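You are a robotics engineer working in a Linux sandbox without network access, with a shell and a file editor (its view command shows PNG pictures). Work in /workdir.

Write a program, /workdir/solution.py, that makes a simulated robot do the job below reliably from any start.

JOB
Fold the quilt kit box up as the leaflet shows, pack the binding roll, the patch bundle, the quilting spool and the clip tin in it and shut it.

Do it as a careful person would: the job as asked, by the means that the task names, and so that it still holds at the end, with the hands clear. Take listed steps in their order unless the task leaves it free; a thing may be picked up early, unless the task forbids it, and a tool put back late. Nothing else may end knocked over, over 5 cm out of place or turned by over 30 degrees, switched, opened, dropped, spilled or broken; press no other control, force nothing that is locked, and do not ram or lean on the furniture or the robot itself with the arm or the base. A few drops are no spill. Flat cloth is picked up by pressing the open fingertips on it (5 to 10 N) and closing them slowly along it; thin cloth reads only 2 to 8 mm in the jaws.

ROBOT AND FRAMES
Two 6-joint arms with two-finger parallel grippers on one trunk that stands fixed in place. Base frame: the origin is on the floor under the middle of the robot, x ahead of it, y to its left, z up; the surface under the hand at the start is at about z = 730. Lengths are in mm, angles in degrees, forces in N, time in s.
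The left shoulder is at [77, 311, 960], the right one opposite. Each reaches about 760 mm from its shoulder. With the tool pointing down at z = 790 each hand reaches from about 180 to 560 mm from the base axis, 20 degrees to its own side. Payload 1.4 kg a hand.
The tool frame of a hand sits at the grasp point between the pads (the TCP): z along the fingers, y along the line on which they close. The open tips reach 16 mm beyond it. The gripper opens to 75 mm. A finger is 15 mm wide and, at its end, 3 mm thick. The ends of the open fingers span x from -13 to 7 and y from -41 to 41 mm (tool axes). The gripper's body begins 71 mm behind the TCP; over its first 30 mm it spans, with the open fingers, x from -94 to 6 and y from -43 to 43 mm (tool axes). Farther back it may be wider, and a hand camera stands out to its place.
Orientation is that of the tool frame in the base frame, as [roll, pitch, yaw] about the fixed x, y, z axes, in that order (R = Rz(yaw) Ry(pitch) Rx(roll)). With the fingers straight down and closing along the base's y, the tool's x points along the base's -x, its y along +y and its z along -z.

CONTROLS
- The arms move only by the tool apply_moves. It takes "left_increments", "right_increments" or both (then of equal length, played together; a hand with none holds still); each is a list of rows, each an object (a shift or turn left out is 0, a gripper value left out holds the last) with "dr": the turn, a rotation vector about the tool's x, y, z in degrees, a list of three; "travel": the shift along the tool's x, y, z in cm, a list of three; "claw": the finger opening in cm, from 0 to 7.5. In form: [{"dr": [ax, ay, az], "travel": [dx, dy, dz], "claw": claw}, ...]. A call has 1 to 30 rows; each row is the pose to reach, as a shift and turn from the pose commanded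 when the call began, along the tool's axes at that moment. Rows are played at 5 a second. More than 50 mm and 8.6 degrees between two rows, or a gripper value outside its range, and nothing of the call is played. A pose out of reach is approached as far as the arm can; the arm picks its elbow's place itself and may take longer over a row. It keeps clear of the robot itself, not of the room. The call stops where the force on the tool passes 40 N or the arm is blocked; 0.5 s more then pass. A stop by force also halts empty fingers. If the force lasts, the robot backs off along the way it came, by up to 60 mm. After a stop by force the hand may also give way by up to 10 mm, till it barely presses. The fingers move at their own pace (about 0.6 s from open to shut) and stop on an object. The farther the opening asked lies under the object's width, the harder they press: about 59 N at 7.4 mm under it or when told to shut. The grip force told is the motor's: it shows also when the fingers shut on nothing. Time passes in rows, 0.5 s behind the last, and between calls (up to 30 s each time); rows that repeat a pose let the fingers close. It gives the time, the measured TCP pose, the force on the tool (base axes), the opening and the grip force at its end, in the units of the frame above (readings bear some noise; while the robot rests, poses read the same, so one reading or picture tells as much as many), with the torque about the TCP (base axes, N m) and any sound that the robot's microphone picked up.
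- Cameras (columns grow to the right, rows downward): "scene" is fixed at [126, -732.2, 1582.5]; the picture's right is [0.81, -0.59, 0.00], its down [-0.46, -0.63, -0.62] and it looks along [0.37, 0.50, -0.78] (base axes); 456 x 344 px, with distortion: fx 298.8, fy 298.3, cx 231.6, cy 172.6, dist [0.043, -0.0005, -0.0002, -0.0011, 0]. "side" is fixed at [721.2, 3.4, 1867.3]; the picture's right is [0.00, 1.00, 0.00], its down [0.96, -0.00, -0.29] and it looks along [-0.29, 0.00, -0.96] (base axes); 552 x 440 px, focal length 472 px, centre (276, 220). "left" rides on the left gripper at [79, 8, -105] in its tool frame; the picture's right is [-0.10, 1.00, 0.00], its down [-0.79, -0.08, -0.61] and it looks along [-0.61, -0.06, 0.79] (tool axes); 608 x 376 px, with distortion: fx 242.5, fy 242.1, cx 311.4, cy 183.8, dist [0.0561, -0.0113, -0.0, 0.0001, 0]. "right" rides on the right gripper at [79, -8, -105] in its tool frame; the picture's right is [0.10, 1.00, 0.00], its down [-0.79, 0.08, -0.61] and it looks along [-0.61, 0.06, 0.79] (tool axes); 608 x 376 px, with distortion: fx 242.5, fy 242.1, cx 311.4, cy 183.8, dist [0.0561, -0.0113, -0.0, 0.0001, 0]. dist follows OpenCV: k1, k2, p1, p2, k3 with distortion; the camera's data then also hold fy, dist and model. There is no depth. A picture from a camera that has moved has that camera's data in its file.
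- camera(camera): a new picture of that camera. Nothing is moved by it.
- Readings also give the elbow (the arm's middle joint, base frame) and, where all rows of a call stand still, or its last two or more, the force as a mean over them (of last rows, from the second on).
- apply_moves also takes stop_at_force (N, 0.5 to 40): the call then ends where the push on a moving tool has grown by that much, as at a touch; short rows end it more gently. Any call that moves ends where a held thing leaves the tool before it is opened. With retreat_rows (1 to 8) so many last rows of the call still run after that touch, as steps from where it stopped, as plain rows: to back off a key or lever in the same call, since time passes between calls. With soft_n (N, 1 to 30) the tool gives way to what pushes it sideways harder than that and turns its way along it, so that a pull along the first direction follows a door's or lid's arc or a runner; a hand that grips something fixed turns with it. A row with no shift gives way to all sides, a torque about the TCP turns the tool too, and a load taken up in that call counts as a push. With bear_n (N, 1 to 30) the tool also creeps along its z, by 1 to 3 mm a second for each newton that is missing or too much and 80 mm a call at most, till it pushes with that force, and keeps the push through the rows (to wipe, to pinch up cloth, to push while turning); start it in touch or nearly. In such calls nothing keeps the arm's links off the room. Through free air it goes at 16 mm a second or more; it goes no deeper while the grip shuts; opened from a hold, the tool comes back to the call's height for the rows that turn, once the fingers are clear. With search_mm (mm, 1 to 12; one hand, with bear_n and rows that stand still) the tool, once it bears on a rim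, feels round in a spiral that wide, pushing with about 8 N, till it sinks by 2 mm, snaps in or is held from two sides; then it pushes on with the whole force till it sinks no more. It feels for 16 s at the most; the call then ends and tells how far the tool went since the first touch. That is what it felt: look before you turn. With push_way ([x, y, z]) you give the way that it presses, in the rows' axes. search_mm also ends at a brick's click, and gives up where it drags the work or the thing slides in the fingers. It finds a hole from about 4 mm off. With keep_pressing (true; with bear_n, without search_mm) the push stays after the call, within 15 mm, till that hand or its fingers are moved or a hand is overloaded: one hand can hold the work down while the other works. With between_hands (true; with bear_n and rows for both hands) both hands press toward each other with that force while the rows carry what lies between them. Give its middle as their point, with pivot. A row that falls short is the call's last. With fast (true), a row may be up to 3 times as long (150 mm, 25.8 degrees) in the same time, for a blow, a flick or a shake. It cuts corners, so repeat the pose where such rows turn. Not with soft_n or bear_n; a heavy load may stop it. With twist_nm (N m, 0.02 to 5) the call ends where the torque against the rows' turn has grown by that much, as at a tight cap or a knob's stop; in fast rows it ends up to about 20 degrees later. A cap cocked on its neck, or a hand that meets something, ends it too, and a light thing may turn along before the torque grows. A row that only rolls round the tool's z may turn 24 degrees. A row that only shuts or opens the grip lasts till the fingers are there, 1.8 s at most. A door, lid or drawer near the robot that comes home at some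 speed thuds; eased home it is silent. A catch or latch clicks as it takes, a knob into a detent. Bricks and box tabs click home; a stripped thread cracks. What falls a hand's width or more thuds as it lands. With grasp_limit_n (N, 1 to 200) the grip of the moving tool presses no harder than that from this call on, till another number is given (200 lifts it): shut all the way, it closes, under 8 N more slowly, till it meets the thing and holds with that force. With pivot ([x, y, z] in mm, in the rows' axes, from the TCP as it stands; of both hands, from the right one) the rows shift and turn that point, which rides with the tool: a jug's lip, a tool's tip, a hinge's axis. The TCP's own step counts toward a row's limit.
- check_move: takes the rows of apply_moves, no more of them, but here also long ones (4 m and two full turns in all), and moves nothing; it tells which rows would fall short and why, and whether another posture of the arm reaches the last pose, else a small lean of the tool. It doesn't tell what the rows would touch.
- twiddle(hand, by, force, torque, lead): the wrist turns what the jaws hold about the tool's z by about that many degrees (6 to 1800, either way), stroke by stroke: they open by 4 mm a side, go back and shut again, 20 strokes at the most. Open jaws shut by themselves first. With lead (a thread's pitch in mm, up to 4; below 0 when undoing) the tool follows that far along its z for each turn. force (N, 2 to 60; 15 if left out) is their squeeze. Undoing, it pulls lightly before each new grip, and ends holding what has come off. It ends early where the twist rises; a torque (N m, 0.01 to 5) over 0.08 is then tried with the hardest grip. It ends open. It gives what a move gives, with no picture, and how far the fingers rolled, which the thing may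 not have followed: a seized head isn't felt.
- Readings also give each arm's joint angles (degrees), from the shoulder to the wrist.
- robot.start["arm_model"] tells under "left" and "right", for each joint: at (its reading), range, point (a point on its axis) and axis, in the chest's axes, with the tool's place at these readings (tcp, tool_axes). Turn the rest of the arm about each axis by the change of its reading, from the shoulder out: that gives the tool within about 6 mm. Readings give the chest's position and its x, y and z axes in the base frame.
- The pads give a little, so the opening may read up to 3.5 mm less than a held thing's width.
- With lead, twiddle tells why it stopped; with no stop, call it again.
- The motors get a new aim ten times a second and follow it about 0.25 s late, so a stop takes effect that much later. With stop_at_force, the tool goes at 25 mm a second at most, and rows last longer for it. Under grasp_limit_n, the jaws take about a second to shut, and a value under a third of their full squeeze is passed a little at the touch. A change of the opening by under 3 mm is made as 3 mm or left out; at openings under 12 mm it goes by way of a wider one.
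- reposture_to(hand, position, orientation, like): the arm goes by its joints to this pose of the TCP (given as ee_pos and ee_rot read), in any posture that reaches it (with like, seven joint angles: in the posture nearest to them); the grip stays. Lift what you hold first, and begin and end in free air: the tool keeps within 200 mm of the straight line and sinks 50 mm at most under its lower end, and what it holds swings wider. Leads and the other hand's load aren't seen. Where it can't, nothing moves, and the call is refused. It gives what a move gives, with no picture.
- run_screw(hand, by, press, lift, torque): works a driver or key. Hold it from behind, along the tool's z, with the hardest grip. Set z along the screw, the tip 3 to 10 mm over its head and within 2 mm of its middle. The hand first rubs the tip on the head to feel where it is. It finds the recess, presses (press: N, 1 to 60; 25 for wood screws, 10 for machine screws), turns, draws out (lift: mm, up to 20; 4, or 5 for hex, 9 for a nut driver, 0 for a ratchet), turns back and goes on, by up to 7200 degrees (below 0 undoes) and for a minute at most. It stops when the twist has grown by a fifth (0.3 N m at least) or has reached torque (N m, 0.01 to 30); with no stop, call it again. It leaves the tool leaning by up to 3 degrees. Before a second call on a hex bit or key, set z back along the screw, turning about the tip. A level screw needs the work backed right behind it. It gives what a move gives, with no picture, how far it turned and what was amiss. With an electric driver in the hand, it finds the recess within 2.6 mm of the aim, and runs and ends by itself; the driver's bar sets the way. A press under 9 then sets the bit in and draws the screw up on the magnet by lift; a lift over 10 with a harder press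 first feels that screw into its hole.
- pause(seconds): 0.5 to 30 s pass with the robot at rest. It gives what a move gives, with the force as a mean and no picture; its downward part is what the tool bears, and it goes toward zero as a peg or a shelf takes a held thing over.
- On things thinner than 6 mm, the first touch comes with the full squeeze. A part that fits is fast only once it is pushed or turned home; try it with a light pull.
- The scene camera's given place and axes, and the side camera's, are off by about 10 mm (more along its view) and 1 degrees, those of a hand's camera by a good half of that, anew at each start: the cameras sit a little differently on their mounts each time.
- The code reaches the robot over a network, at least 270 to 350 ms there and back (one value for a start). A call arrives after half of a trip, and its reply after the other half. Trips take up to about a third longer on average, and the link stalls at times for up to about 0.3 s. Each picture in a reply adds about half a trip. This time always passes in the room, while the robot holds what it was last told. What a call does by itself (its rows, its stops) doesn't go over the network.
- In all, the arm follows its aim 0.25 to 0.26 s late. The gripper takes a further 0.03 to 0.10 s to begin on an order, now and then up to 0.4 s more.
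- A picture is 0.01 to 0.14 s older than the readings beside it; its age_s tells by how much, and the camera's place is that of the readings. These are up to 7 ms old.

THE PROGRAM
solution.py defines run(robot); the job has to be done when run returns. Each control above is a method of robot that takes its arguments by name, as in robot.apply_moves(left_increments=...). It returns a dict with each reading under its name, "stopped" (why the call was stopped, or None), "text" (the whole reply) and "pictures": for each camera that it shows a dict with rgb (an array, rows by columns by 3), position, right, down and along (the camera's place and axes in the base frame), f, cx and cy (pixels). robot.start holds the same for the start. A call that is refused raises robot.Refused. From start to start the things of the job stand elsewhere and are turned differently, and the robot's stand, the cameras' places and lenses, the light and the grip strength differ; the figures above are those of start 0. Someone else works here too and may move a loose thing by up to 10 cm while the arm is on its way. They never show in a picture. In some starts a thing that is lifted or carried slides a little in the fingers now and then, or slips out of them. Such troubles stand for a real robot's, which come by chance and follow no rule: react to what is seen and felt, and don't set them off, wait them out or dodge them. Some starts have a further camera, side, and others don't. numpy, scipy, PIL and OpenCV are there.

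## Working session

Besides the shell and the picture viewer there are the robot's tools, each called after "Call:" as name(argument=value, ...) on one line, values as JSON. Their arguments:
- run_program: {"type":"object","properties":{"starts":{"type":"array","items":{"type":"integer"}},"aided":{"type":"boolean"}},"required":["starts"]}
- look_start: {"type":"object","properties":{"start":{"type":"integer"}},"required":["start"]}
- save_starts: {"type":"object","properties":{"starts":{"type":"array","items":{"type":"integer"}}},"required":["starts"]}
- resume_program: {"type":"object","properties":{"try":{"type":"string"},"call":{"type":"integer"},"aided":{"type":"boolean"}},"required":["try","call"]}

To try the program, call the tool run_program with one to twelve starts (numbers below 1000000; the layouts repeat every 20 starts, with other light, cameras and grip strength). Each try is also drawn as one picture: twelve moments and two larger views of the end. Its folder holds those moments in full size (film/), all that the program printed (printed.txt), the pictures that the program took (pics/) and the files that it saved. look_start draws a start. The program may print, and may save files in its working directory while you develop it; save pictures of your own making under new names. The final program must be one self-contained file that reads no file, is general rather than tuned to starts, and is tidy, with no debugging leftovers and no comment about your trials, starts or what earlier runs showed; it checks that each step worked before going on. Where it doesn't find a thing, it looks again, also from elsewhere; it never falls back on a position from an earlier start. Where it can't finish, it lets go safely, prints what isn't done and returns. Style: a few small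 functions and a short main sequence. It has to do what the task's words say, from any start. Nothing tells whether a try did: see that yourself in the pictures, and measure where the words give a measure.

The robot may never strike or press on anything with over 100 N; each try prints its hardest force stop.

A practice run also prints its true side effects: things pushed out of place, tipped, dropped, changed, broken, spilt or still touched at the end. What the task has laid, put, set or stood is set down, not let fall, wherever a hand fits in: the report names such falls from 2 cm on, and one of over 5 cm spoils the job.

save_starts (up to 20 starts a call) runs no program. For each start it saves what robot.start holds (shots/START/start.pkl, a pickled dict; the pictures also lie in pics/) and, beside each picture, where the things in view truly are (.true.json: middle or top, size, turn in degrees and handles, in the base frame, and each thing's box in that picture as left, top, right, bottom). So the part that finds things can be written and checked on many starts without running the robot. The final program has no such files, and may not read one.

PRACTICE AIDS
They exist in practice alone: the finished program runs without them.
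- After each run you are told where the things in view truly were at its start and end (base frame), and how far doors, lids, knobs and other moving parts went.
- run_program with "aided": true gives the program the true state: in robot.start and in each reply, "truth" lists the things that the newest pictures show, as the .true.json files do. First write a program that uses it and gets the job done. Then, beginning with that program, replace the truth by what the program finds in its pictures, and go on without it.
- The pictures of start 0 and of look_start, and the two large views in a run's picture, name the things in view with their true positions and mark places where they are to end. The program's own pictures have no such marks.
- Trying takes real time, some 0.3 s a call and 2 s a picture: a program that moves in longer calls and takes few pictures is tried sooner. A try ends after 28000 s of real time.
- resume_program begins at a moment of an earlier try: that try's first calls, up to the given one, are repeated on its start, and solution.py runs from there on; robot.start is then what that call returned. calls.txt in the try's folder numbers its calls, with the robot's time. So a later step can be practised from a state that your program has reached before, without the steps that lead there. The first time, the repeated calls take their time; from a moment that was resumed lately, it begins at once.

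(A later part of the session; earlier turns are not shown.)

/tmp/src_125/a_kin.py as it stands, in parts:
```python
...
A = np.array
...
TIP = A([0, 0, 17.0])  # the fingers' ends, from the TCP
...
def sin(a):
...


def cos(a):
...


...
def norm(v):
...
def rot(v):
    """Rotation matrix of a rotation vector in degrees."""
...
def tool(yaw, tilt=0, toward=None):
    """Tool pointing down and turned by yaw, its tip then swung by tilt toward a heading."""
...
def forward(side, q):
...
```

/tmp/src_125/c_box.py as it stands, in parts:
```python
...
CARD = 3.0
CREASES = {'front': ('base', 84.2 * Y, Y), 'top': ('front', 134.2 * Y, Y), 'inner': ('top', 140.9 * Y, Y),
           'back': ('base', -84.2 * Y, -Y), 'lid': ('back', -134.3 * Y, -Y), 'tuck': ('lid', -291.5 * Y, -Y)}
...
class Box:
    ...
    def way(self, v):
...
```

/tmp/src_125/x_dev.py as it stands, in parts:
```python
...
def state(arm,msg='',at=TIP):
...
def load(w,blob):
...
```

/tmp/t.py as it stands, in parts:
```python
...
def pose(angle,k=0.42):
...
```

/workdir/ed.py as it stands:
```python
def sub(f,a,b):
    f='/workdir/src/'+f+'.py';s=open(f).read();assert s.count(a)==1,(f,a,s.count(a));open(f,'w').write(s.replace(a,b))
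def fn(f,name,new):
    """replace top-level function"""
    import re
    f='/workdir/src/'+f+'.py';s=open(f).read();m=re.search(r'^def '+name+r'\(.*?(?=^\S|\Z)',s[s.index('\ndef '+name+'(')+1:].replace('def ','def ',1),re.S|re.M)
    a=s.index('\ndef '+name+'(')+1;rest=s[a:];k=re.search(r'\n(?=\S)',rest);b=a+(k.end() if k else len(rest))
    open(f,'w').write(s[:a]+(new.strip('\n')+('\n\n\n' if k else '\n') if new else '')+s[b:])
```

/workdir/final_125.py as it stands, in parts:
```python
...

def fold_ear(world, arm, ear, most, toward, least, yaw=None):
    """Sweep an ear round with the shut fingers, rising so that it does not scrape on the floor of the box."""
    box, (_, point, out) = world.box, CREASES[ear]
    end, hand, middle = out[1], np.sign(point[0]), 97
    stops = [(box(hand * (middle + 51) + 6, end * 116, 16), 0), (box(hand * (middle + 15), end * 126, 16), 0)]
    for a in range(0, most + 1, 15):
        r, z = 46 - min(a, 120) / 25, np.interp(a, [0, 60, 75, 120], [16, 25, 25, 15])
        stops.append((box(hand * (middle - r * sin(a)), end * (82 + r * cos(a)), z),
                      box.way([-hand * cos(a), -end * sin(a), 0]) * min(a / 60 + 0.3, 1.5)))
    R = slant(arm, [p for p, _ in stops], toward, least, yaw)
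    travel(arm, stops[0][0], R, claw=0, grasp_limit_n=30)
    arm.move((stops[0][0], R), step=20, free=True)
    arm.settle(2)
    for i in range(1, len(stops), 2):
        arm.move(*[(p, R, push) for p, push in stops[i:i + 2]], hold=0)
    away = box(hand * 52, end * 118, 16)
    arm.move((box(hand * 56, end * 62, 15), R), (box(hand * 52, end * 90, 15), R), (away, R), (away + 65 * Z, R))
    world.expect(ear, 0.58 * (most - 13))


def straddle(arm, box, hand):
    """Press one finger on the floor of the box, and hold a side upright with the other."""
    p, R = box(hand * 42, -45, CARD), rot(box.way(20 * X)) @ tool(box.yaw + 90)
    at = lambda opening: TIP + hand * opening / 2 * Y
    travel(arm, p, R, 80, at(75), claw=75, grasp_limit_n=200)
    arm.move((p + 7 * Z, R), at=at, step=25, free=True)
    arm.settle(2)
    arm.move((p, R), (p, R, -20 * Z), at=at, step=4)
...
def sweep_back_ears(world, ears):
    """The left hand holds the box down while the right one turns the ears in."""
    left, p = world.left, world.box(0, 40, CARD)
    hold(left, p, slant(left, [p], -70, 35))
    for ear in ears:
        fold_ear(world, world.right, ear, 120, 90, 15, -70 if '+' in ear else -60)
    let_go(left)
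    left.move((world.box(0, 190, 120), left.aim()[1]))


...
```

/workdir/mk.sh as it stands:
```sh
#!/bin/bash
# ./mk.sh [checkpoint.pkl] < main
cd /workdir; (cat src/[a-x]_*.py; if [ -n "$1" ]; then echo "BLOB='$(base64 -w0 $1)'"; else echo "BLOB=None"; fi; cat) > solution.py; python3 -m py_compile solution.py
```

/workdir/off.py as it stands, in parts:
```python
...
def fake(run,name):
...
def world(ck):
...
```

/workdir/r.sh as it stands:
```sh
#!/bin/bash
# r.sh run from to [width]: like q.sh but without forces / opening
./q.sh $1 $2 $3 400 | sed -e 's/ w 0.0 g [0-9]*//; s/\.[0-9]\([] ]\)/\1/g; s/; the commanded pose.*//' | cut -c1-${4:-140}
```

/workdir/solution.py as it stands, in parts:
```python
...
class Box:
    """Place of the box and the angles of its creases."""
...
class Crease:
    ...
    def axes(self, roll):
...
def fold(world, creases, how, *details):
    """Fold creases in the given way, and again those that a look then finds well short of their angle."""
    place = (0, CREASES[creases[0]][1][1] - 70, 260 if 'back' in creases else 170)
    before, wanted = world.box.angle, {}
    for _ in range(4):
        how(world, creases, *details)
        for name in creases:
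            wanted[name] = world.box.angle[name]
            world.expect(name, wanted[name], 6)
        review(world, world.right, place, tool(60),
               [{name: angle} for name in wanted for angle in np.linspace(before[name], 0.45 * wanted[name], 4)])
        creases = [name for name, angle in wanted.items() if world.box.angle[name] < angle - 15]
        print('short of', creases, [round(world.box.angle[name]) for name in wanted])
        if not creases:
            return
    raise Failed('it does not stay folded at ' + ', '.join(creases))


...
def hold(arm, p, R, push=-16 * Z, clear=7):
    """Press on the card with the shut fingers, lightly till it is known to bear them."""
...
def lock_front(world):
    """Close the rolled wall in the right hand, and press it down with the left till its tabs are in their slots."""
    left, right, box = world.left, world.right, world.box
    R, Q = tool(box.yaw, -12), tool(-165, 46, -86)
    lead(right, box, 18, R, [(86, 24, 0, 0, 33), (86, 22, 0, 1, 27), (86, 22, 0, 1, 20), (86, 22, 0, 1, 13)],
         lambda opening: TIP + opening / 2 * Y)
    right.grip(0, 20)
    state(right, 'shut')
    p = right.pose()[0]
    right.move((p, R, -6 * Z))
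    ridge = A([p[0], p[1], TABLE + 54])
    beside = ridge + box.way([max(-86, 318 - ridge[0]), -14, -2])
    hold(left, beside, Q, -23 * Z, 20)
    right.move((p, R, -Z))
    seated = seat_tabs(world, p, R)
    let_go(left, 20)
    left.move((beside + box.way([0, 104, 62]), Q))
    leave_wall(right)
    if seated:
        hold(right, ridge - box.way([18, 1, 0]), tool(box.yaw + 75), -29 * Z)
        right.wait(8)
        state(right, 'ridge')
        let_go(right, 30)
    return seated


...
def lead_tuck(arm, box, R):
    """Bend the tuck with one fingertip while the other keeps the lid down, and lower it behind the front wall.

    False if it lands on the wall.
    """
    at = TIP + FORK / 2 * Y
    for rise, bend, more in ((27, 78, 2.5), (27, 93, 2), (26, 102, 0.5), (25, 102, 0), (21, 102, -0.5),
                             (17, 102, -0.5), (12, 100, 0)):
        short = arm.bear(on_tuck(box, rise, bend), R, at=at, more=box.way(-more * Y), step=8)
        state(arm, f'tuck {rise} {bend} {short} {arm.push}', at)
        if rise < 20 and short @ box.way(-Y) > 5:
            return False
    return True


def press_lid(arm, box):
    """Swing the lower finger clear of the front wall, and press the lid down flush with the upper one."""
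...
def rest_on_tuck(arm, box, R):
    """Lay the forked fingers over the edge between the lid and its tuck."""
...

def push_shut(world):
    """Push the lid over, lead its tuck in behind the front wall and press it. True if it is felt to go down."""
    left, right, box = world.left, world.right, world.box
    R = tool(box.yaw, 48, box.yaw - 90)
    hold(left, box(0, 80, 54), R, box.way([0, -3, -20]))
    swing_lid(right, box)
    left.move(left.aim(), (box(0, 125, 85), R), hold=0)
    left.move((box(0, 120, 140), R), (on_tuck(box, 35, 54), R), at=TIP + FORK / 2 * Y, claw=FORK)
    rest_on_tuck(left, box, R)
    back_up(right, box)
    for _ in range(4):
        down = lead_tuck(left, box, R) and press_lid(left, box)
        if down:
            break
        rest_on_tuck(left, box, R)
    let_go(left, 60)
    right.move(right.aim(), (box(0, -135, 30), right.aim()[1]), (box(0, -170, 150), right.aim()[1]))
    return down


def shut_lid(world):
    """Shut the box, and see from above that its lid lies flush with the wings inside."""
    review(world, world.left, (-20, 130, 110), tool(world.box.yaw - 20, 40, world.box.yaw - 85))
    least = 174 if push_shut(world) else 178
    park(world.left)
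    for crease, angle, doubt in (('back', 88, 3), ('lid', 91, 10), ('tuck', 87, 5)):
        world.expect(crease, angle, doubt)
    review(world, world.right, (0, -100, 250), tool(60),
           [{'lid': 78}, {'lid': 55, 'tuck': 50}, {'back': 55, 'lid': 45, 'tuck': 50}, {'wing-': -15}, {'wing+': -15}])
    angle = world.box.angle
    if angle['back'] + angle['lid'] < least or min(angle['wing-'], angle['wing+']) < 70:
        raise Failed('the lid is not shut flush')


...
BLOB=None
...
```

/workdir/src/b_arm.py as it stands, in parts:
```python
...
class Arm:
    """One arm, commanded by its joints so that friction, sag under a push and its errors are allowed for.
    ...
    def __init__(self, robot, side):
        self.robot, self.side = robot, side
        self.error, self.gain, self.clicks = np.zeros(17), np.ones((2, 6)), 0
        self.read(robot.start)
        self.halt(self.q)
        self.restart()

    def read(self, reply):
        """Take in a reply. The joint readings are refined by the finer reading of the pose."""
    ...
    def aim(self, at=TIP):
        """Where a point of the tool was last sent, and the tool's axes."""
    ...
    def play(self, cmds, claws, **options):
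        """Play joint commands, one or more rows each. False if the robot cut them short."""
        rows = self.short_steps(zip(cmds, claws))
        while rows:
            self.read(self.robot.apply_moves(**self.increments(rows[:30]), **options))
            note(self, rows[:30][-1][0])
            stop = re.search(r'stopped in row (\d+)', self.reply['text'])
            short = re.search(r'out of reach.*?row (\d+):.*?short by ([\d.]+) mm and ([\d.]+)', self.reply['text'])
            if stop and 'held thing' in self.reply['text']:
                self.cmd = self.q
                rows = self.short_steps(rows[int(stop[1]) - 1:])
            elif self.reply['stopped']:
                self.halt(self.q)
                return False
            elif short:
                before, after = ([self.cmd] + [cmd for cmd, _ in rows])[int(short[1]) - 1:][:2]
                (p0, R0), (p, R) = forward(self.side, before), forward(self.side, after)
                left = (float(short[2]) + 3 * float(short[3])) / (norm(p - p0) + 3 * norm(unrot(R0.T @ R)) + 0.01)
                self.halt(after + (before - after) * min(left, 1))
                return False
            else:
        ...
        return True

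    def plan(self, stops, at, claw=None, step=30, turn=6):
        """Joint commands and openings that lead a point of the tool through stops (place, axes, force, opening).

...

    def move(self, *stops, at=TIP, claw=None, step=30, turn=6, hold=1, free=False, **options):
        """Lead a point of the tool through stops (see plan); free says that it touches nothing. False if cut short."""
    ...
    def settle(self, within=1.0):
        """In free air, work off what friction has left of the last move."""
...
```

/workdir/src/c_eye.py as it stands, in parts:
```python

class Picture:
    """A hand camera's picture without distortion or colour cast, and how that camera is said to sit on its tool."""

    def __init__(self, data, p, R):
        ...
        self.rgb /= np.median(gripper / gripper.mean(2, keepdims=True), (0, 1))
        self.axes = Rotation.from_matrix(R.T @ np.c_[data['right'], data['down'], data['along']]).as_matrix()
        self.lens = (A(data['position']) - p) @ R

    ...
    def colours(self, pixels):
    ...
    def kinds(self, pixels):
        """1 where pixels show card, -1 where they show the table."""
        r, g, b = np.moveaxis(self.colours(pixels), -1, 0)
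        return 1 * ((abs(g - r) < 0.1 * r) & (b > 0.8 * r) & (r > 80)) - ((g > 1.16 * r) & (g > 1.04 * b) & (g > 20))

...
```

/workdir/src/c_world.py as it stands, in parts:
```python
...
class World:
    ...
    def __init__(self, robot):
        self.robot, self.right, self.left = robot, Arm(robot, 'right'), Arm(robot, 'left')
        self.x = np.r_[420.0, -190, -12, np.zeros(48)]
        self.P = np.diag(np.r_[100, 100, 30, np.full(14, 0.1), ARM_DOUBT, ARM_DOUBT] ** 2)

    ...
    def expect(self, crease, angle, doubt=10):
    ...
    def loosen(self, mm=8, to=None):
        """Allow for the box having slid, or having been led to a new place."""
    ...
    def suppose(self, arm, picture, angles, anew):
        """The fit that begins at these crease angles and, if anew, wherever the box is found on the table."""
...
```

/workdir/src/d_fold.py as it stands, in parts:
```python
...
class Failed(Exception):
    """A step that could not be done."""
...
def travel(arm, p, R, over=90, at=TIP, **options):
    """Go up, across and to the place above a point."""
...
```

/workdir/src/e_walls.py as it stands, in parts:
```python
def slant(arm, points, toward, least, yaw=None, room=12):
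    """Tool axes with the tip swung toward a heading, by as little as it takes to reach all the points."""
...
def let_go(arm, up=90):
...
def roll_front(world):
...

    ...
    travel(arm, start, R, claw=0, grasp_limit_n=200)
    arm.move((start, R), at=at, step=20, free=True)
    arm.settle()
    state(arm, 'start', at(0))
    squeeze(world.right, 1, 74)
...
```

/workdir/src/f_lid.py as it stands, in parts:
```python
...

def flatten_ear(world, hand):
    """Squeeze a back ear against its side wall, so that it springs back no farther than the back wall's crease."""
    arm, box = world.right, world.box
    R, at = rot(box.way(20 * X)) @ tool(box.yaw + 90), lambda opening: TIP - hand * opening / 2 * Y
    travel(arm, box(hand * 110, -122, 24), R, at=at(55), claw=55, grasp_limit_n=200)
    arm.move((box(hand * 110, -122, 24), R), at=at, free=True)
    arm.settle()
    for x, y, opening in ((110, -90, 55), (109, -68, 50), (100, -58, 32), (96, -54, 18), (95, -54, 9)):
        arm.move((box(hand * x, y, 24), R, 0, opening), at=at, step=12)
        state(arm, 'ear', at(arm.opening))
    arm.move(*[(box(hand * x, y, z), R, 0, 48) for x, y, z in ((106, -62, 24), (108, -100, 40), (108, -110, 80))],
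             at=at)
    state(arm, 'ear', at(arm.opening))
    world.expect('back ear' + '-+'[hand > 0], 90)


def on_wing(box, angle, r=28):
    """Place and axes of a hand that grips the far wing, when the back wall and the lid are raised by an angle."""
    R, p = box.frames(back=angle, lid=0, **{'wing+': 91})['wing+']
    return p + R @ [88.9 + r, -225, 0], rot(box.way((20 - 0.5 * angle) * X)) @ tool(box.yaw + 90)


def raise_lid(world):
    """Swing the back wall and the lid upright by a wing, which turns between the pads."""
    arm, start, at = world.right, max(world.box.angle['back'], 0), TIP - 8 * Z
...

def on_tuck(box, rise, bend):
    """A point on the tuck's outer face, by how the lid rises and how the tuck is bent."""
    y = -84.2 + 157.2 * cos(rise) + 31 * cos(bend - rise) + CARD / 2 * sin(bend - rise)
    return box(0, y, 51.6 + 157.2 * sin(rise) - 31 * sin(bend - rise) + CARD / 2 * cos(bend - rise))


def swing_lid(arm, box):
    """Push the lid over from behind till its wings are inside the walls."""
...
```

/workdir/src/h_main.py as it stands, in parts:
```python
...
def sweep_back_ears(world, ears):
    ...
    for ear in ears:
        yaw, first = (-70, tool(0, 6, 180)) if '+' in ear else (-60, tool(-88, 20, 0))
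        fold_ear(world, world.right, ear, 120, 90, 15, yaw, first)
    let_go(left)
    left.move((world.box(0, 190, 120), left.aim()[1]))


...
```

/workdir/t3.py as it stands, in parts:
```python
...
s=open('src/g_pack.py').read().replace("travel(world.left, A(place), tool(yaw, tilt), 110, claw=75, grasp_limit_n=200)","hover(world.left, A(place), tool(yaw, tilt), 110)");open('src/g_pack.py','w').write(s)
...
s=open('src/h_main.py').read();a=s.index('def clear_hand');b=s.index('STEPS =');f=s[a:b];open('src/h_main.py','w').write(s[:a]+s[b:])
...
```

```bash
cd /workdir && cat > t2.py <<'E'
exec(open('off.py').read())
for run,t in (('128_start2015',524),('128_start2001',672),('128_start2014',507)):
    L=pickle.load(open(f'runs/{run}/log.pkl','rb'));i=min(range(len(L)),key=lambda i:abs(L[i]['o']['clock']-t))
    for e in L[i-2:i+1]:
        o=e['o'];s=e['side'];print(s[0],round(o['clock']),'cmd',forward(s,e['cmd'])[0].round(),'goal',forward(s,e['goal'])[0].round(),'at',A(o[s+'_ee_pos']).round(),A(o['left_force']).round(),A(o['right_force']).round(),'q3',o[s+'_joint angles'][3])
E
python3 t2.py; sed -n '251,254p' runs/128_start2015/calls.txt;  sed -n '328,330p' runs/128_start2001/calls.txt
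```

```text
l 519 cmd [526. -89. 836.] goal [524. -93. 845.] at [526. -96. 848.] [-12.   7.  -1.] [ 5.  1. 18.] q3 26.8
l 523 cmd [522. -90. 755.] goal [524. -94. 770.] at [525. -94. 770.] [ 1. -1.  3.] [ 4.  1. 19.] q3 39.6
l 524 cmd [470. -87. 783.] goal [467. -84. 770.] at [516. -91. 756.] [-4.  3.  1.] [ 0. -0.  3.] q3 45.2
r 662 cmd [ 495. -205.  702.] goal [ 522. -198.  748.] at [ 523. -198.  747.] [ 6. -2. -2.] [ 5. -0. 16.] q3 72.8
l 669 cmd [380.  57. 819.] goal [387.  49. 834.] at [384.  56. 826.] [ 0. -0.  4.] [ 5.  0. 16.] q3 132.4
l 672 cmd [378.  58. 737.] goal [385.  51. 748.] at [376.  58. 745.] [-2.  2.  3.] [-0. -0.  3.] q3 135.1
l 504 cmd [ 306. -162.  757.] goal [ 311. -156.  762.] at [ 309. -160.  765.] [-6.  9.  3.] [-4.  1. 25.] q3 80.4
l 505 cmd [ 290. -179.  756.] goal [ 296. -172.  762.] at [ 292. -176.  765.] [-5.  9.  3.] [-3.  1. 24.] q3 78.5
l 507 cmd [ 324. -103.  846.] goal [320. -99. 828.] at [ 322. -137.  762.] [-3.  4.  3.] [0. 1. 4.] q3 84.5
251 519.4 s apply_moves
252 520.5 s reposture_to
253 522.7 s apply_moves
254 524.1 s apply_moves
328 668.6 s apply_moves
329 669.6 s reposture_to
330 671.7 s apply_moves
```

```bash
cd /workdir && cat > t3.py <<'E'
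from ed import *
fn('e_walls','fold_ear','''
def fold_ear(world, arm, ear, most, toward, least, yaw=None):
    """Sweep an ear round with the shut fingers, rising so that it does not scrape on the floor of the box."""
    box, (_, point, out) = world.box, CREASES[ear]
    end, hand, middle = out[1], np.sign(point[0]), 97
    start, near = box(hand * 148 + 6, end * 116, 30), box(hand * 133 + 3, end * 119, 24)
    stops = [(box(hand * 112, end * 126, 17), 0)]
    for a in range(0, most + 1, 15):
        r, z = 46 - min(a, 120) / 25, np.interp(a, [0, 60, 75, 120], [16, 25, 25, 15])
        stops.append((box(hand * (middle - r * sin(a)), end * (82 + r * cos(a)), z),
                      box.way([-hand * cos(a), -end * sin(a), 0]) * min(a / 60 + 0.3, 1.5)))
    R = slant(arm, [start - 14 * Z] + [p for p, _ in stops], toward, least, yaw)
    travel(arm, start, R, claw=0, grasp_limit_n=30)
    arm.move((start, R), (near, R), step=15, free=True)
    arm.settle(2)
    world.expect(ear, 0.58 * (most - 13))
    for i in range(0, len(stops), 2):
        arm.move(*[(p, R, push) for p, push in stops[i:i + 2]], hold=0)
        state(arm, f'{ear} {norm((arm.pose()[0] - arm.aim()[0])[:2]):.0f}')
        if norm((arm.pose()[0] - arm.aim()[0])[:2]) > 24:
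            arm.move(arm.pose())
            break
    else:
        arm.move(*[(box(hand * x, end * y, 16), R) for x, y in ((56, 62), (52, 90), (52, 118))], hold=0)
    let_go(arm, 65)
    state(arm, 'up')
''')
sub('h_main',"""        yaw, first = (-70, tool(0, 6, 180)) if '+' in ear else (-60, tool(-88, 20, 0))
        fold_ear(world, world.right, ear, 120, 90, 15, yaw, first)
""","""        fold_ear(world, world.right, ear, 120, 90, 15, -70 if '+' in ear else -60)
""")
sub('e_walls',"""    arm.move((start, R), at=at, step=20, free=True)
    arm.settle()
""","""    for above in (15, 0):
        arm.move((start + above * Z, R), at=at, step=above + 7, free=True)
        arm.settle(1 + above / 10)
""")
sub('b_arm',"""            if stop and 'held thing' in self.reply['text']:
""","""            if stop and self.other:
                self.other.carry_on(self.reply)
            if stop and 'held thing' in self.reply['text']:
""")
sub('b_arm',"""    def plan(self, stops""",'''    def carry_on(self, reply):
        """A stop of the other arm eases this one, too. Take its load up again."""
        cmd = self.cmd
        self.read({**reply, 'heard': None})
        self.cmd = self.q
        if norm(self.push) > 2:
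            self.play([*np.linspace(self.q, cmd, 7)[1:], cmd], [None] * 7)
            state(self, 'carry on')

    def plan(self, stops''')
sub('b_arm',"self.robot, self.side = robot, side\n","self.robot, self.side, self.other = robot, side, None\n")
sub('c_world',"""Arm(robot, 'left')
""","""Arm(robot, 'left')
        self.right.other, self.left.other = self.left, self.right
""")
fn('f_lid','flatten_ear','''
def flatten_ear(world, hand):
    """Squeeze a back ear against its side wall, so that it springs back no farther than the back wall's crease."""
    arm, box = world.right, world.box
    R, at = rot(box.way(20 * X)) @ tool(box.yaw + 90), lambda opening: TIP - hand * opening / 2 * Y

    def stops(*rows):
        return [(box(hand * x, y, z), R, 0, opening) for x, y, z, opening in rows]

    for behind, opening in ((-135, 52), (-165, 36), (-165, 30)):
        travel(arm, box(hand * 110, behind, 24), R, at=at(opening), claw=opening, grasp_limit_n=200)
        arm.move(*stops((110, behind, 24, opening)), at=at, free=True)
        arm.settle()
        for stop in stops((110, -90, 24, 55), (109, -68, 24, 50), (100, -58, 24, 32), (96, -54, 24, 18)):
            arm.move(stop, at=at, step=12)
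        arm.move(stops((95, -54, 24, 0))[0][:2], at=at(9), claw=0, hold=6, grasp_limit_n=15)
        state(arm, 'ear', at(arm.opening))
        doubled = arm.opening > 1.5 * CARD
        arm.move(*stops((106, -62, 24, 48), (108, -100, 40, 48), (108, -110, 80, 48)), at=at, grasp_limit_n=200)
        state(arm, 'ear', at(arm.opening))
        if doubled:
            return world.expect('back ear' + '-+'[hand > 0], 90, 3)
    raise Failed('a back ear stays in the way of the back wall')
''')
sub('c_eye',"""        self.axes = Rotation""","""        table = np.median(np.r_[self.rgb[green(self.rgb), 1], 78])
        self.rgb *= np.clip(min(78 / table, 62 / np.median(gripper)), 1, 2)
        self.axes = Rotation""")
sub('c_eye',"""class Picture:
    \"\"\"A hand camera's picture without distortion or colour cast, and how that camera is said to sit on its tool.\"\"\"""","""def green(rgb):
    r, g, b = np.moveaxis(rgb, -1, 0)
    return (g > 1.16 * r) & (g > 1.04 * b) & (g > 20)


class Picture:
    \"\"\"A hand camera's picture without distortion, colour cast or gloom, and how it is said to sit on its tool.\"\"\"""")
sub('c_eye',"""        r, g, b = np.moveaxis(self.colours(pixels), -1, 0)
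        return 1 * ((abs(g - r) < 0.1 * r) & (b > 0.8 * r) & (r > 80)) - ((g > 1.16 * r) & (g > 1.04 * b) & (g > 20))""","""        rgb = self.colours(pixels)
        r, g, b = np.moveaxis(rgb, -1, 0)
        return 1 * ((abs(g - r) < 0.1 * r) & (b > 0.8 * r) & (r > 80)) - green(rgb)""")
fn('f_lid','on_tuck','''
def on_tuck(box, rise, bend):
    """A point on the tuck's outer face, by how the lid rises and how the tuck is bent."""
    r = np.interp(bend, [54, 102], [35, 31])
    y = -84.2 + 157.2 * cos(rise) + r * cos(bend - rise) + CARD / 2 * sin(bend - rise)
    return box(0, y, 51.6 + 157.2 * sin(rise) - r * sin(bend - rise) + CARD / 2 * cos(bend - rise))
''')
E
python3 t3.py; cat > t2.py <<'E'
exec(open('t.py').read().split('import os')[0])
run='128_start2009';fs=sorted(glob.glob(f'runs/{run}/pics/*_left.png'))
w=world(run+'/ck_5.pkl');w.right=Arm.__new__(Arm);w.left=Arm.__new__(Arm);print(w.x[:3])
for f in (fs[-12],fs[-9],fs[-6],fs[-3],fs[-2],fs[-1]):
    n=f.split('/')[-1][:-4];a,p=fake(run,n);a.opening=75 if f in fs[-2:] else 40;a.picture=lambda:p;w.loosen();x,P,c=w.suppose(a,p,{},False);w.x,w.P=x,P;print(n,A(c),x[:3])
E
python3 t2.py
```

```text
[ 364.5 -121.4   -3. ]
690_left [42  0 38] [ 364.7 -120.2   -2.7]
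718_left [36  0 32] [ 363.3 -120.6   -2.9]
743_left [35  0 34] [ 363.3 -120.4   -2.7]
771_left [36  0 31] [ 363.4 -121.    -2.7]
781_left [65  0 43] [ 362.5 -118.5   -2.4]
785_left [50  0 59] [ 364.2 -119.4   -2.8]
```

```bash
cd /workdir && cat > t3.py <<'E'
from ed import *
sub('f_lid',"if rise < 20 and short @ box.way(-Y) > 5:","if bend > 80 and short @ box.way(-Y) > 4.5:")
sub('f_lid',"    False if it lands on the wall.","    False if it does not bend or lands on the wall.")
sub('f_lid',"""    for _ in range(4):
        down = lead_tuck(left, box, R) and press_lid(left, box)
        if down:
            break
        rest_on_tuck(left, box, R)
""","""    for shift in (0, 5, -4, 9, -8):
        aimed = Box(box(0, shift, 0), box.yaw)
        if shift:
            rest_on_tuck(left, aimed, R)
        down = lead_tuck(left, aimed, R) and press_lid(left, aimed)
        if down:
            break
""")
E
python3 t3.py; grep "MARK 6" runs/128_start2009/out.txt runs/128_start2006/out.txt; ./rs.sh 6 6 6 128_start2009 128_start2006; cat >> solution.py <<'E'
ps=push_shut
def push_shut(w):
    w.x[1]+=(-7,11)[BLOBS.index(BLOB)];return ps(w)
E
```

```text
runs/128_start2009/out.txt:MARK 6 725
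runs/128_start2006/out.txt:MARK 6 694
```

```bash
cd /workdir && sed -i 's/(-7,11)\[BLOBS/(-13,11)[BLOBS/' solution.py
```

```text
(no output)
```

Call:
resume_program(try="128_start2009", call=725, aided=true)

```text
start 2009: the program ran to its end; ended at 1532 s after 52 calls; force stops 0; side effects: none; picture: runs/129_start2009/film.png
truly, at the start (base frame, mm): quilt kit box middle [476.0, -263.0, 731.0], turned -172.0 degrees; binding roll middle [383.0, 93.0, 753.0], turned -38.0 degrees; quilt kit box inside top [476.0, -265.0, 733.0], turned -172.0 degrees; patch bundle middle [510.0, 150.0, 749.0], turned -34.0 degrees; quilting spool middle [456.0, 69.0, 755.0], turned -38.0 degrees; clip tin middle [441.0, 177.0, 747.0], turned -41.0 degrees; quilt kit box right front ear middle [343.0, -171.0, 731.0], turned to -0.0 degrees (shut 90.0, open 0.0); quilt kit box right side middle [358.0, -280.0, 731.0], turned to 0.0 degrees (shut 90.0, open 0.0); quilt kit box front wall middle [460.0, -155.0, 731.0], turned to -0.0 degrees (shut 90.0, open 0.0); quilt kit box wall top middle [456.0, -127.0, 731.0], turned to -0.0 degrees (shut 90.0, open 0.0); quilt kit box inner wall middle [452.0, -99.0, 731.0], turned to -0.0 degrees (shut 90.0, open 0.0); quilt kit box right back ear middle [374.0, -387.0, 731.0], turned to 0.0 degrees (shut 90.0, open 0.0); quilt kit box left front ear middle [578.0, -137.0, 731.0], turned to -0.0 degrees (shut 90.0, open 0.0); quilt kit box back wall middle [491.0, -371.0, 731.0], turned to -0.0 degrees (shut 90.0, open 0.0); quilt kit box left side middle [593.0, -246.0, 731.0], turned to 0.0 degrees (shut 90.0, open 0.0); quilt kit box left back ear middle [609.0, -354.0, 731.0], turned to 0.0 degrees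 (shut 90.0, open 0.0)
truly, at the end (base frame, mm): quilt kit box middle [367.0, -126.0, 731.0], turned 177.0 degrees; binding roll middle [326.0, -163.0, 748.0], turned -71.0 degrees; quilt kit box inside top [367.0, -128.0, 733.0], turned 177.0 degrees; patch bundle middle [404.0, -95.0, 744.0], turned -93.0 degrees; quilting spool middle [403.0, -163.0, 750.0], turned -60.0 degrees; clip tin middle [327.0, -96.0, 742.0], turned 178.0 degrees; quilt kit box lid middle [366.0, -133.0, 779.0], turned to 94.3 degrees (shut 90.0, open 0.0); quilt kit box back wall middle [362.0, -211.0, 757.0], turned to 87.6 degrees (shut 90.0, open 0.0); quilt kit box left back ear middle [428.0, -210.0, 757.0], turned to 89.4 degrees (shut 90.0, open 0.0); quilt kit box right back ear middle [297.0, -203.0, 757.0], turned to 89.5 degrees (shut 90.0, open 0.0); quilt kit box left lid wing middle [455.0, -135.0, 759.0], turned to 89.7 degrees (shut 90.0, open 0.0); quilt kit box right lid wing middle [277.0, -125.0, 759.0], turned to 89.6 degrees (shut 90.0, open 0.0); quilt kit box left side middle [460.0, -131.0, 757.0], turned to 89.6 degrees (shut 90.0, open 0.0); quilt kit box right side middle [273.0, -121.0, 757.0], turned to 89.9 degrees (shut 90.0, open 0.0); quilt kit box wall top middle [371.0, -45.0, 782.0], turned to 85.0 degrees (shut 90.0, open 0.0); quilt kit box lid flap middle [371.0, -53.0, 756.0], turned to 85.4 degrees (shut 90.0, open 0.0)
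truly, parts that move: quilt kit box right front ear turns from 90 (shut) to 0 (open) degrees: -0 at the start, -31.8 to 169.7 on the way, 89.6 at the end; quilt kit box right side turns from 90 (shut) to 0 (open) degrees: 0 at the start, 0 to 149 on the way, 89.9 at the end; quilt kit box front wall turns from 90 (shut) to 0 (open) degrees: -0 at the start, -0.1 to 90.6 on the way, 89.4 at the end; quilt kit box wall top turns from 90 (shut) to 0 (open) degrees: -0 at the start, -0.3 to 89.9 on the way, 85 at the end; quilt kit box inner wall turns from 90 (shut) to 0 (open) degrees: -0 at the start, -0 to 129.4 on the way, 94.1 at the end; quilt kit box right back ear turns from 90 (shut) to 0 (open) degrees: 0 at the start, -32.3 to 172 on the way, 89.5 at the end; quilt kit box left front ear turns from 90 (shut) to 0 (open) degrees: -0 at the start, -41.5 to 172 on the way, 89.6 at the end; quilt kit box back wall turns from 90 (shut) to 0 (open) degrees: -0 at the start, -0.6 to 90.6 on the way, 87.6 at the end
blob 0
```

Call:
resume_program(try="128_start2006", call=694, aided=true)

```text
start 2006: the program ran to its end; ended at 1325 s after 8 calls; force stops 0; side effects: none; picture: runs/130_start2006/film.png
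truly, at the start (base frame, mm): quilt kit box middle [449.0, -127.0, 731.0], turned 148.0 degrees; binding roll middle [439.0, 269.0, 753.0], turned 160.0 degrees; quilt kit box inside top [448.0, -129.0, 733.0], turned 148.0 degrees; patch bundle middle [336.0, 175.0, 749.0], turned 164.0 degrees; quilting spool middle [362.0, 269.0, 755.0], turned 160.0 degrees; clip tin middle [409.0, 171.0, 747.0], turned 157.0 degrees; parts board middle [387.0, 222.0, 734.0], turned 160.0 degrees; quilt kit box right side middle [348.0, -64.0, 731.0], turned to 0.0 degrees (shut 90.0, open 0.0); quilt kit box right back ear middle [291.0, -156.0, 731.0], turned to 0.0 degrees (shut 90.0, open 0.0); quilt kit box right front ear middle [407.0, 29.0, 731.0], turned to -0.0 degrees (shut 90.0, open 0.0); quilt kit box right lid wing middle [241.0, -252.0, 731.0], turned to 0.0 degrees (shut 90.0, open 0.0); quilt kit box back wall middle [390.0, -220.0, 731.0], turned to -0.0 degrees (shut 90.0, open 0.0); quilt kit box front wall middle [507.0, -35.0, 731.0], turned to -0.0 degrees (shut 90.0, open 0.0); quilt kit box wall top middle [522.0, -11.0, 731.0], turned to -0.0 degrees (shut 90.0, open 0.0); quilt kit box lid middle [335.0, -308.0, 731.0], turned to 0.0 degrees (shut 90.0, open 0.0); quilt kit box inner wall middle [537.0, 13.0, 731.0], turned to -0.0 degrees (shut 90.0, open 0.0)
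truly, at the end (base frame, mm): quilt kit box middle [386.0, -116.0, 731.0], turned 178.0 degrees; binding roll middle [350.0, -159.0, 748.0], turned 128.0 degrees; quilt kit box inside top [386.0, -118.0, 733.0], turned 178.0 degrees; patch bundle middle [422.0, -97.0, 744.0], turned 177.0 degrees; quilting spool middle [408.0, -161.0, 750.0], turned 121.0 degrees; clip tin middle [352.0, -97.0, 742.0], turned 177.0 degrees; quilt kit box wall top middle [388.0, -35.0, 782.0], turned to 82.9 degrees (shut 90.0, open 0.0); quilt kit box front wall middle [388.0, -32.0, 757.0], turned to 89.5 degrees (shut 90.0, open 0.0); quilt kit box inner wall middle [388.0, -39.0, 758.0], turned to 96.2 degrees (shut 90.0, open 0.0); quilt kit box right front ear middle [325.0, -33.0, 756.0], turned to 89.6 degrees (shut 90.0, open 0.0); quilt kit box left front ear middle [452.0, -38.0, 756.0], turned to 89.6 degrees (shut 90.0, open 0.0); quilt kit box lid flap middle [377.0, -378.0, 862.0], turned to 54.2 degrees (shut 90.0, open 0.0); quilt kit box right side middle [293.0, -113.0, 757.0], turned to 91.3 degrees (shut 90.0, open 0.0); quilt kit box left side middle [479.0, -119.0, 757.0], turned to 90.6 degrees (shut 90.0, open 0.0); quilt kit box right lid wing middle [290.0, -299.0, 818.0], turned to 90.2 degrees (shut 90.0, open 0.0); quilt kit box right back ear middle [318.0, -194.0, 756.0], turned to 92.4 degrees (shut 90.0, open 0.0)
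truly, parts that move: quilt kit box right side turns from 90 (shut) to 0 (open) degrees: 0 at the start, 0 to 148.8 on the way, 91.3 at the end; quilt kit box right back ear turns from 90 (shut) to 0 (open) degrees: 0 at the start, -31.2 to 170.6 on the way, 92.4 at the end; quilt kit box right front ear turns from 90 (shut) to 0 (open) degrees: -0 at the start, -30.7 to 166.6 on the way, 89.6 at the end; quilt kit box right lid wing turns from 90 (shut) to 0 (open) degrees: 0 at the start, 0 to 151.1 on the way, 90.2 at the end; quilt kit box back wall turns from 90 (shut) to 0 (open) degrees: -0 at the start, -0.6 to 32.3 on the way, 32.3 at the end; quilt kit box front wall turns from 90 (shut) to 0 (open) degrees: -0 at the start, -0.1 to 90.6 on the way, 89.5 at the end; quilt kit box wall top turns from 90 (shut) to 0 (open) degrees: -0 at the start, -0.2 to 89.1 on the way, 82.9 at the end; quilt kit box lid turns from 90 (shut) to 0 (open) degrees: 0 at the start, -1.5 to 9.6 on the way, -0.4 at the end
blob 1
FAILED the box gives way under the finger
```

```bash
cd /workdir && python3 tk.py '129*' '130*'; ./q.sh 2 | cut -c1-150
```

```text
129_2009 51:-2 | 23/64 21/69(-2) 21/91(-1) 27/113(5) 27/113(5) n 1
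== runs/129_start2009 777 
DONE shut_lid front=89 top=85 inner=94 back=88 lid=94 tuck=85 side-=90 fear-=90 bear-=90 wing-=90 side+=90 fear+=90 bear+=89 wing+=90
blob 0
== runs/130_start2006 
FAILED the box gives way under the finger
blob 1
```

```bash
cd /workdir && grep "hold l" runs/129_start2009/out.txt runs/130_start2006/out.txt | sed -e 's/  */ /g; s/\[ /[/g' | cut -c1-100; cat > t3.py <<'E'
from ed import *
sub('f_lid','''def push_shut(world):''','''def steady_box(world):
    """Find the box, and press on its front wall with the left hand, which leans clear of the lid. Gives its axes."""
    for _ in range(3):
        review(world, world.left, (-20, 130, 110), tool(world.box.yaw - 20, 40, world.box.yaw - 85))
        box = world.box
        R = tool(box.yaw, 48, box.yaw - 90)
        with suppress(Failed):
            hold(world.left, box(0, 77, 54), R, box.way([0, -3, -20]))
            return R
    raise Failed('the box could not be held by its front wall')


def push_shut(world):''')
sub('f_lid','''    left, right, box = world.left, world.right, world.box
    R = tool(box.yaw, 48, box.yaw - 90)
    hold(left, box(0, 80, 54), R, box.way([0, -3, -20]))
''','''    R = steady_box(world)
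    left, right, box = world.left, world.right, world.box
''')
sub('f_lid','''    review(world, world.left, (-20, 130, 110), tool(world.box.yaw - 20, 40, world.box.yaw - 85))
    least''','''    least''')
E
python3 t3.py; ./rs.sh 6 6 6 128_start2009 128_start2006; cat >> solution.py <<'E'
rv=review
def review(w,arm,*a,**k):
    rv(w,arm,*a,**k)
    if arm is w.left: w.x[1]+=7
E
```

```text
runs/129_start2009/out.txt:734 hold l [-0. 81. 52.3] F [-0. 1. 9.] w 0.0 g 39 front=90 top=83 inner=
runs/129_start2009/out.txt:735 hold l [-0.1 79.2 52.7] F [1. 2. 20.] w 0.0 g 39 top=85 d [-2.2 10.7 
runs/130_start2006/out.txt:702 hold l [-0.6 90.9 32.5] F [-0. 1. 3.] w 0.0 g 41 front=90 top=83 inne
```

Call:
resume_program(try="128_start2006", call=694, aided=true)

```text
start 2006: the program ran to its end; ended at 1452 s after 72 calls; force stops 1, the hardest at 40 N; side effects: none; picture: runs/131_start2006/film.png
truly, at the start (base frame, mm): quilt kit box middle [449.0, -127.0, 731.0], turned 148.0 degrees; binding roll middle [439.0, 269.0, 753.0], turned 160.0 degrees; quilt kit box inside top [448.0, -129.0, 733.0], turned 148.0 degrees; patch bundle middle [336.0, 175.0, 749.0], turned 164.0 degrees; quilting spool middle [362.0, 269.0, 755.0], turned 160.0 degrees; clip tin middle [409.0, 171.0, 747.0], turned 157.0 degrees; parts board middle [387.0, 222.0, 734.0], turned 160.0 degrees; quilt kit box right side middle [348.0, -64.0, 731.0], turned to 0.0 degrees (shut 90.0, open 0.0); quilt kit box right back ear middle [291.0, -156.0, 731.0], turned to 0.0 degrees (shut 90.0, open 0.0); quilt kit box right front ear middle [407.0, 29.0, 731.0], turned to -0.0 degrees (shut 90.0, open 0.0); quilt kit box right lid wing middle [241.0, -252.0, 731.0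], turned to 0.0 degrees (shut 90.0, open 0.0); quilt kit box back wall middle [390.0, -220.0, 731.0], turned to -0.0 degrees (shut 90.0, open 0.0); quilt kit box front wall middle [507.0, -35.0, 731.0], turned to -0.0 degrees (shut 90.0, open 0.0); quilt kit box wall top middle [522.0, -11.0, 731.0], turned to -0.0 degrees (shut 90.0, open 0.0); quilt kit box lid middle [335.0, -308.0, 731.0], turned to 0.0 degrees (shut 90.0, open 0.0); quilt kit box inner wall middle [537.0, 13.0, 731.0], turned to -0.0 degrees (shut 90.0, open 0.0)
truly, at the end (base frame, mm): quilt kit box middle [388.0, -115.0, 731.0], turned 179.0 degrees; binding roll middle [352.0, -157.0, 748.0], turned 128.0 degrees; quilt kit box inside top [388.0, -116.0, 733.0], turned 179.0 degrees; patch bundle middle [425.0, -95.0, 744.0], turned 177.0 degrees; quilting spool middle [411.0, -159.0, 750.0], turned 121.0 degrees; clip tin middle [354.0, -96.0, 742.0], turned 177.0 degrees; quilt kit box lid flap middle [385.0, -231.0, 939.0], turned to 57.4 degrees (shut 90.0, open 0.0); quilt kit box lid middle [385.0, -240.0, 848.0], turned to 35.3 degrees (shut 90.0, open 0.0); quilt kit box right lid wing middle [296.0, -219.0, 853.0], turned to 90.2 degrees (shut 90.0, open 0.0); quilt kit box left lid wing middle [475.0, -223.0, 853.0], turned to 88.7 degrees (shut 90.0, open 0.0); quilt kit box back wall middle [386.0, -215.0, 750.0], turned to 48.9 degrees (shut 90.0, open 0.0); quilt kit box right back ear middle [321.0, -193.0, 756.0], turned to 92.2 degrees (shut 90.0, open 0.0); quilt kit box left back ear middle [451.0, -196.0, 756.0], turned to 91.3 degrees (shut 90.0, open 0.0); quilt kit box right side middle [295.0, -112.0, 757.0], turned to 91.2 degrees (shut 90.0, open 0.0); quilt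 kit box left side middle [481.0, -117.0, 757.0], turned to 90.6 degrees (shut 90.0, open 0.0); quilt kit box wall top middle [390.0, -34.0, 782.0], turned to 82.8 degrees (shut 90.0, open 0.0)
truly, parts that move: quilt kit box right side turns from 90 (shut) to 0 (open) degrees: 0 at the start, 0 to 91.3 on the way, 91.2 at the end; quilt kit box right back ear turns from 90 (shut) to 0 (open) degrees: 0 at the start, 0 to 92.4 on the way, 92.2 at the end; quilt kit box right front ear turns from 90 (shut) to 0 (open) degrees: -0 at the start, -0 to -0 on the way, -0 at the end; quilt kit box right lid wing turns from 90 (shut) to 0 (open) degrees: 0 at the start, 0 to 90.2 on the way, 90.2 at the end; quilt kit box back wall turns from 90 (shut) to 0 (open) degrees: -0 at the start, -0 to 90.6 on the way, 48.9 at the end; quilt kit box front wall turns from 90 (shut) to 0 (open) degrees: -0 at the start, -0 to 90.5 on the way, 89.5 at the end; quilt kit box wall top turns from 90 (shut) to 0 (open) degrees: -0 at the start, -0 to 82.9 on the way, 82.8 at the end; quilt kit box lid turns from 90 (shut) to 0 (open) degrees: 0 at the start, -1 to 63.4 on the way, 35.3 at the end
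blob 1
FAILED the lid is not shut flush
```

```bash
cd /workdir && python3 tk.py '131*'; ./q.sh 1 | cut -c1-150; grep "hold l" runs/131*/out.txt | sed -e 's/  */ /g; s/\[ /[/g' | cut -c1-100
```

```text
131_2006 15:6 49:4 34:5 | 27/60 29/75(-5) 29/80(-6) 29/65 27/74(-1) n 4
== runs/131_start2006 
! 695 left ['stopped in row 10 (left hand): the force on the tool passed its limit at 40 N (the readings are from after the stop); the commanded pose 
FAILED the lid is not shut flush
blob 1
701 hold l [-5.7 90.2 28. ] F [-2. 0. 2.] w 0.0 g 41 front=90 top=83 inner=96 back=32 tuck=54 side-=
714 hold l [-0.3 75.1 53.7] F [-1. 1. 8.] w 0.0 g 30 wing+=89 d [3.5 -2. 0.3] 
715 hold l [-1.2 72.5 52.9] F [-0. 3. 20.] w 0.0 g 30 d [3.5 -2. 0.3] 
```

```bash
cd /workdir && ./r.sh 131_start2006 694 760 230 | sed 's/DBG //g; s/\] \[[-0-9 ]*\] \([lr]\) /] \1 /' | cut -c1-125 | grep -v "shut [3-9][0-9] \|shut 1[0-3]" | head -32; ./r.sh 128_start2006 688 698 150
```

```text
697 look l 15 0 [364 -115 -1] moved [-5 4 1] d [4 6 -0 ] top=90(83) inner=89(96) tuck=49(54) be-=80(92) be+=87(91)
701 hold l [-5 90 28 ] F [-2 0 2] front=90 top=83 inner=96 back=32 tuck=54 side-=91 be-=92 wing-=90 side+=91 be+=91 d [4 -1 -
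704 look l 49 0 [364 -128 -0 ] moved [0 -19 1] d [3 3 -0 ] top=89(83) inner=89(96) tuck=49(54) be-=80(92) be+=88(91) wing+=93
707 look l 34 0 [364 -129 -0] moved [-0 -1 -0] d [3 5 0] top=89(83) inner=89(96) tuck=49(54) be-=81(92) wing+=93(89)
714 hold l [-0 75 53] F [-1 1 8] wing+=89 d [3 -2 0] 
715 hold l [-1 72 52] F [-0 3 20] d [3 -2 0] 
727 shut 142 [-1 -2 -4] r [0 13 133] F [1 -0 4] lid=51 d [3 -2 0] 
728 shut 150 [-1 -3 -3] r [0 24 118] F [1 -1 4] lid=59 d [3 -2 0] 
731 on tuck l [-1 84 102] F [-2 -1 4] w 35 g 0 lid=63 tuck=60 d [3 -2 0] 
737 back r [2 -97 2] F [2 -2 14] w 69 g 0 lid=61 tuck=72 d [3 5 0] 
738 tuck 27 78 [2 -5 0] l [-3 83 97] F [-9 9 4] w 35 g 0 tuck=75 d [3 5 0] 
739 tuck 27 93 [1 -5 -9] l [-1 76 104] F [-8 15 7] w 34 g 0 tuck=80 d [5 6 -0] 
740 on tuck l [-0 88 107] F [-0 0 3] w 35 g 0 tuck=65 d [5 6 -0] 
741 tuck 27 78 [2 -0 -1] l [-2 83 99] F [-6 6 3] w 35 g 0 lid=63 tuck=74 d [5 6 -0] 
742 tuck 27 93 [2 -5 -5] l [-3 80 99] F [-8 12 6] w 34 g 0 tuck=78 d [5 6 -0] 
743 on tuck l [-1 80 107] F [2 1 5] w 35 g 0 lid=60 tuck=76 d [5 6 -0] 
744 tuck 27 78 [2 -6 -3] l [-2 80 101] F [-9 11 5] w 34 g 0 lid=62 tuck=77 d [5 6 -0] 
745 tuck 27 93 [2 -8 -12 ] l [-2 74 106] F [-6 17 9] w 34 g 0 lid=59 tuck=82 d [5 6 -0] 
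746 on tuck l [-1 93 107] F [-1 1 5] w 35 g 0 back=88 lid=55 tuck=64 d [5 6 -0] 
747 tuck 27 78 [3 -1 -3 ] l [-4 87 101] F [-6 6 4] w 35 g 0 tuck=78 d [5 6 -0] 
748 tuck 27 93 [3 3 -6] l [-3 76 100] F [-7 8 4] w 35 g 0 lid=53 tuck=100 d [5 6 -0] 
749 tuck 26 102 [-1 7 -1] l [1 67 92] F [-6 5 2] w 35 g 0 back=81 lid=39 tuck=59 d [5 12 -0] 
750 tuck 25 102 [-5 8 -4] l [5 67 92] F [-1 0 3] w 35 g 0 d [5 12 -0] 
751 tuck 21 102 [3 1 3 ] l [-4 76 74] F [-2 -0 3] w 35 g 0 d [5 12 -0] 
752 tuck 17 102 [-0 -0 -0] l [-0 79 67 ] F [-2 -0 4] w 35 g 0 d [5 12 -0] 
753 tuck 12 100 [-0 1 -0] l [-0 79 54 ] F [-1 -2 4] w 35 g 0 d [5 12 -0] 
754 clear l [-0 57 76] F [4 -4 -0] w 56 g 0 back=79 lid=41 d [6 14 -0] 
755 press [0 0 -2 ] l [-5 63 64] F [-0 -1 3] w 56 g 0 d [6 14 -0] 
756 press [0 0 -0] l [-2 61 58] F [-3 0 4] w 56 g 0 d [6 14 -0] 
757 press [0 0 -0] l [0 58 56] F [-1 -1 3] w 56 g 0 d [6 14 -0] 
758 press [0 0 -0] l [-0 59 52] F [-0 -1 2] w 56 g 0 d [6 14 -0] 
759 down l [-0 59 52] F [-1 -1 2] w 56 g 0 d [6 14 -0] 
693 view s[-18,5,-3] 0 r[-17,-13,-3] 2 b[-15,-4,-3] 1 t[-18,0,-3] 0.6
DONE pack front=90 top=82 inner=97 back=31 tuck=53 side-=90 fear-=90 bear-=92 wing-=90 side+=91 fear+=90 bear+=91 wing+=89
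{'spool': ([18.0, -42.0, 20], 120.0, 0), 'roll': ([-37.0, -41.0, 18], 128.0, 0), 'bundle': ([31.0, 24.0, 14], 177.0, 0), 'tin': ([-39.0, 20.0, 12], 17
MARK 6 694
697 look l 42 0 [371 -117 -3 ] moved [2 2 -0] d [-0 4 0] top=90(82) inner=89(97) tuck=49(53) be-=80(92) wing+=93(89)
```

```bash
cd /workdir && cat > t2.py <<'E'
exec(open('off.py').read())
def show(e):
    o=e['o'];print(round(o['clock']),'cmd',e['cmd'].round(),'lag',(e['cmd']-np.delete(o['left_joint angles'],2)).round(1),A(o['left_force']).round(),A(o['left_torque']).round(1),o['left_opening'])
for run in ('131_start2006','128_start2006'):
    L=[e for e in pickle.load(open(f'runs/{run}/log.pkl','rb')) if e['side']=='left' and e['o']['clock']>1310];print(run);show(L[0])
    for e in [e for e in L if 33<e['o']['left_opening']<37][1:4]: show(e)
E
python3 t2.py | sed -e 's/  */ /g; s/\[ /[/g; s/\. / /g'; python3 - <<'E'
import cv2,glob,numpy as np
fs=sorted(glob.glob('/workdir/runs/131_start2006/film/*'));print([f[-12:] for f in fs])
E
```

```text
131_start2006
1315 cmd [30 26 111 13 57 19.] lag [1.3 -16.1 -16.3 48.6 9.1 -42.6] [0 0 -2.] [-0 0.1 0 ] 74.3
1366 cmd [32 34 106 5 51 46.] lag [-0.4 1.2 0.8 -0.7 -0.5 -0.9] [-2 -1 4.] [0.1 0.1 0.1] 35.0
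1381 cmd [34 35 104 2 52 49.] lag [1 1.7 -1.3 -2.6 0.7 1.6] [-8 9 4.] [0 -0.1 -0.1] 35.0
1382 cmd [35 37 103 -0 52 50.] lag [2.3 2.5 -1.4 -5.2 1.8 2 ] [-8 15 7.] [0.1 -0.1 -0 ] 34.8
128_start2006
1311 cmd [46 15 96 44 86 -11.] lag [-0.3 -1 0.7 0.9 1 1.2] [4 -4 2.] [-0.1 -0 -0.1] 74.6
1353 cmd [31 37 100 11 49 42.] lag [-0.3 1.3 1.1 -1.2 -0.4 -0.7] [-1 0 4.] [0.2 0.1 0.2] 35.0
1368 cmd [33 38 99 9 50 44.] lag [0.9 1.3 -0.2 -2.6 0.6 1 ] [-4 5 3.] [0.1 0 -0.1] 35.0
1369 cmd [34 39 97 6 50 46.] lag [1.3 1.4 -1.3 -3.9 0.2 1.3] [-9 8 3.] [0.2 0 -0 ] 35.1
['00_1309s.png', '01_1309s.png', '02_1379s.png', '03_1379s.png', '04_1379s.png', '05_1379s.png', '06_1452s.png', '07_1452s.png', '08_1452s.png', '09_1452s.png', '10_1452s.png', '11_1452s.png']
```

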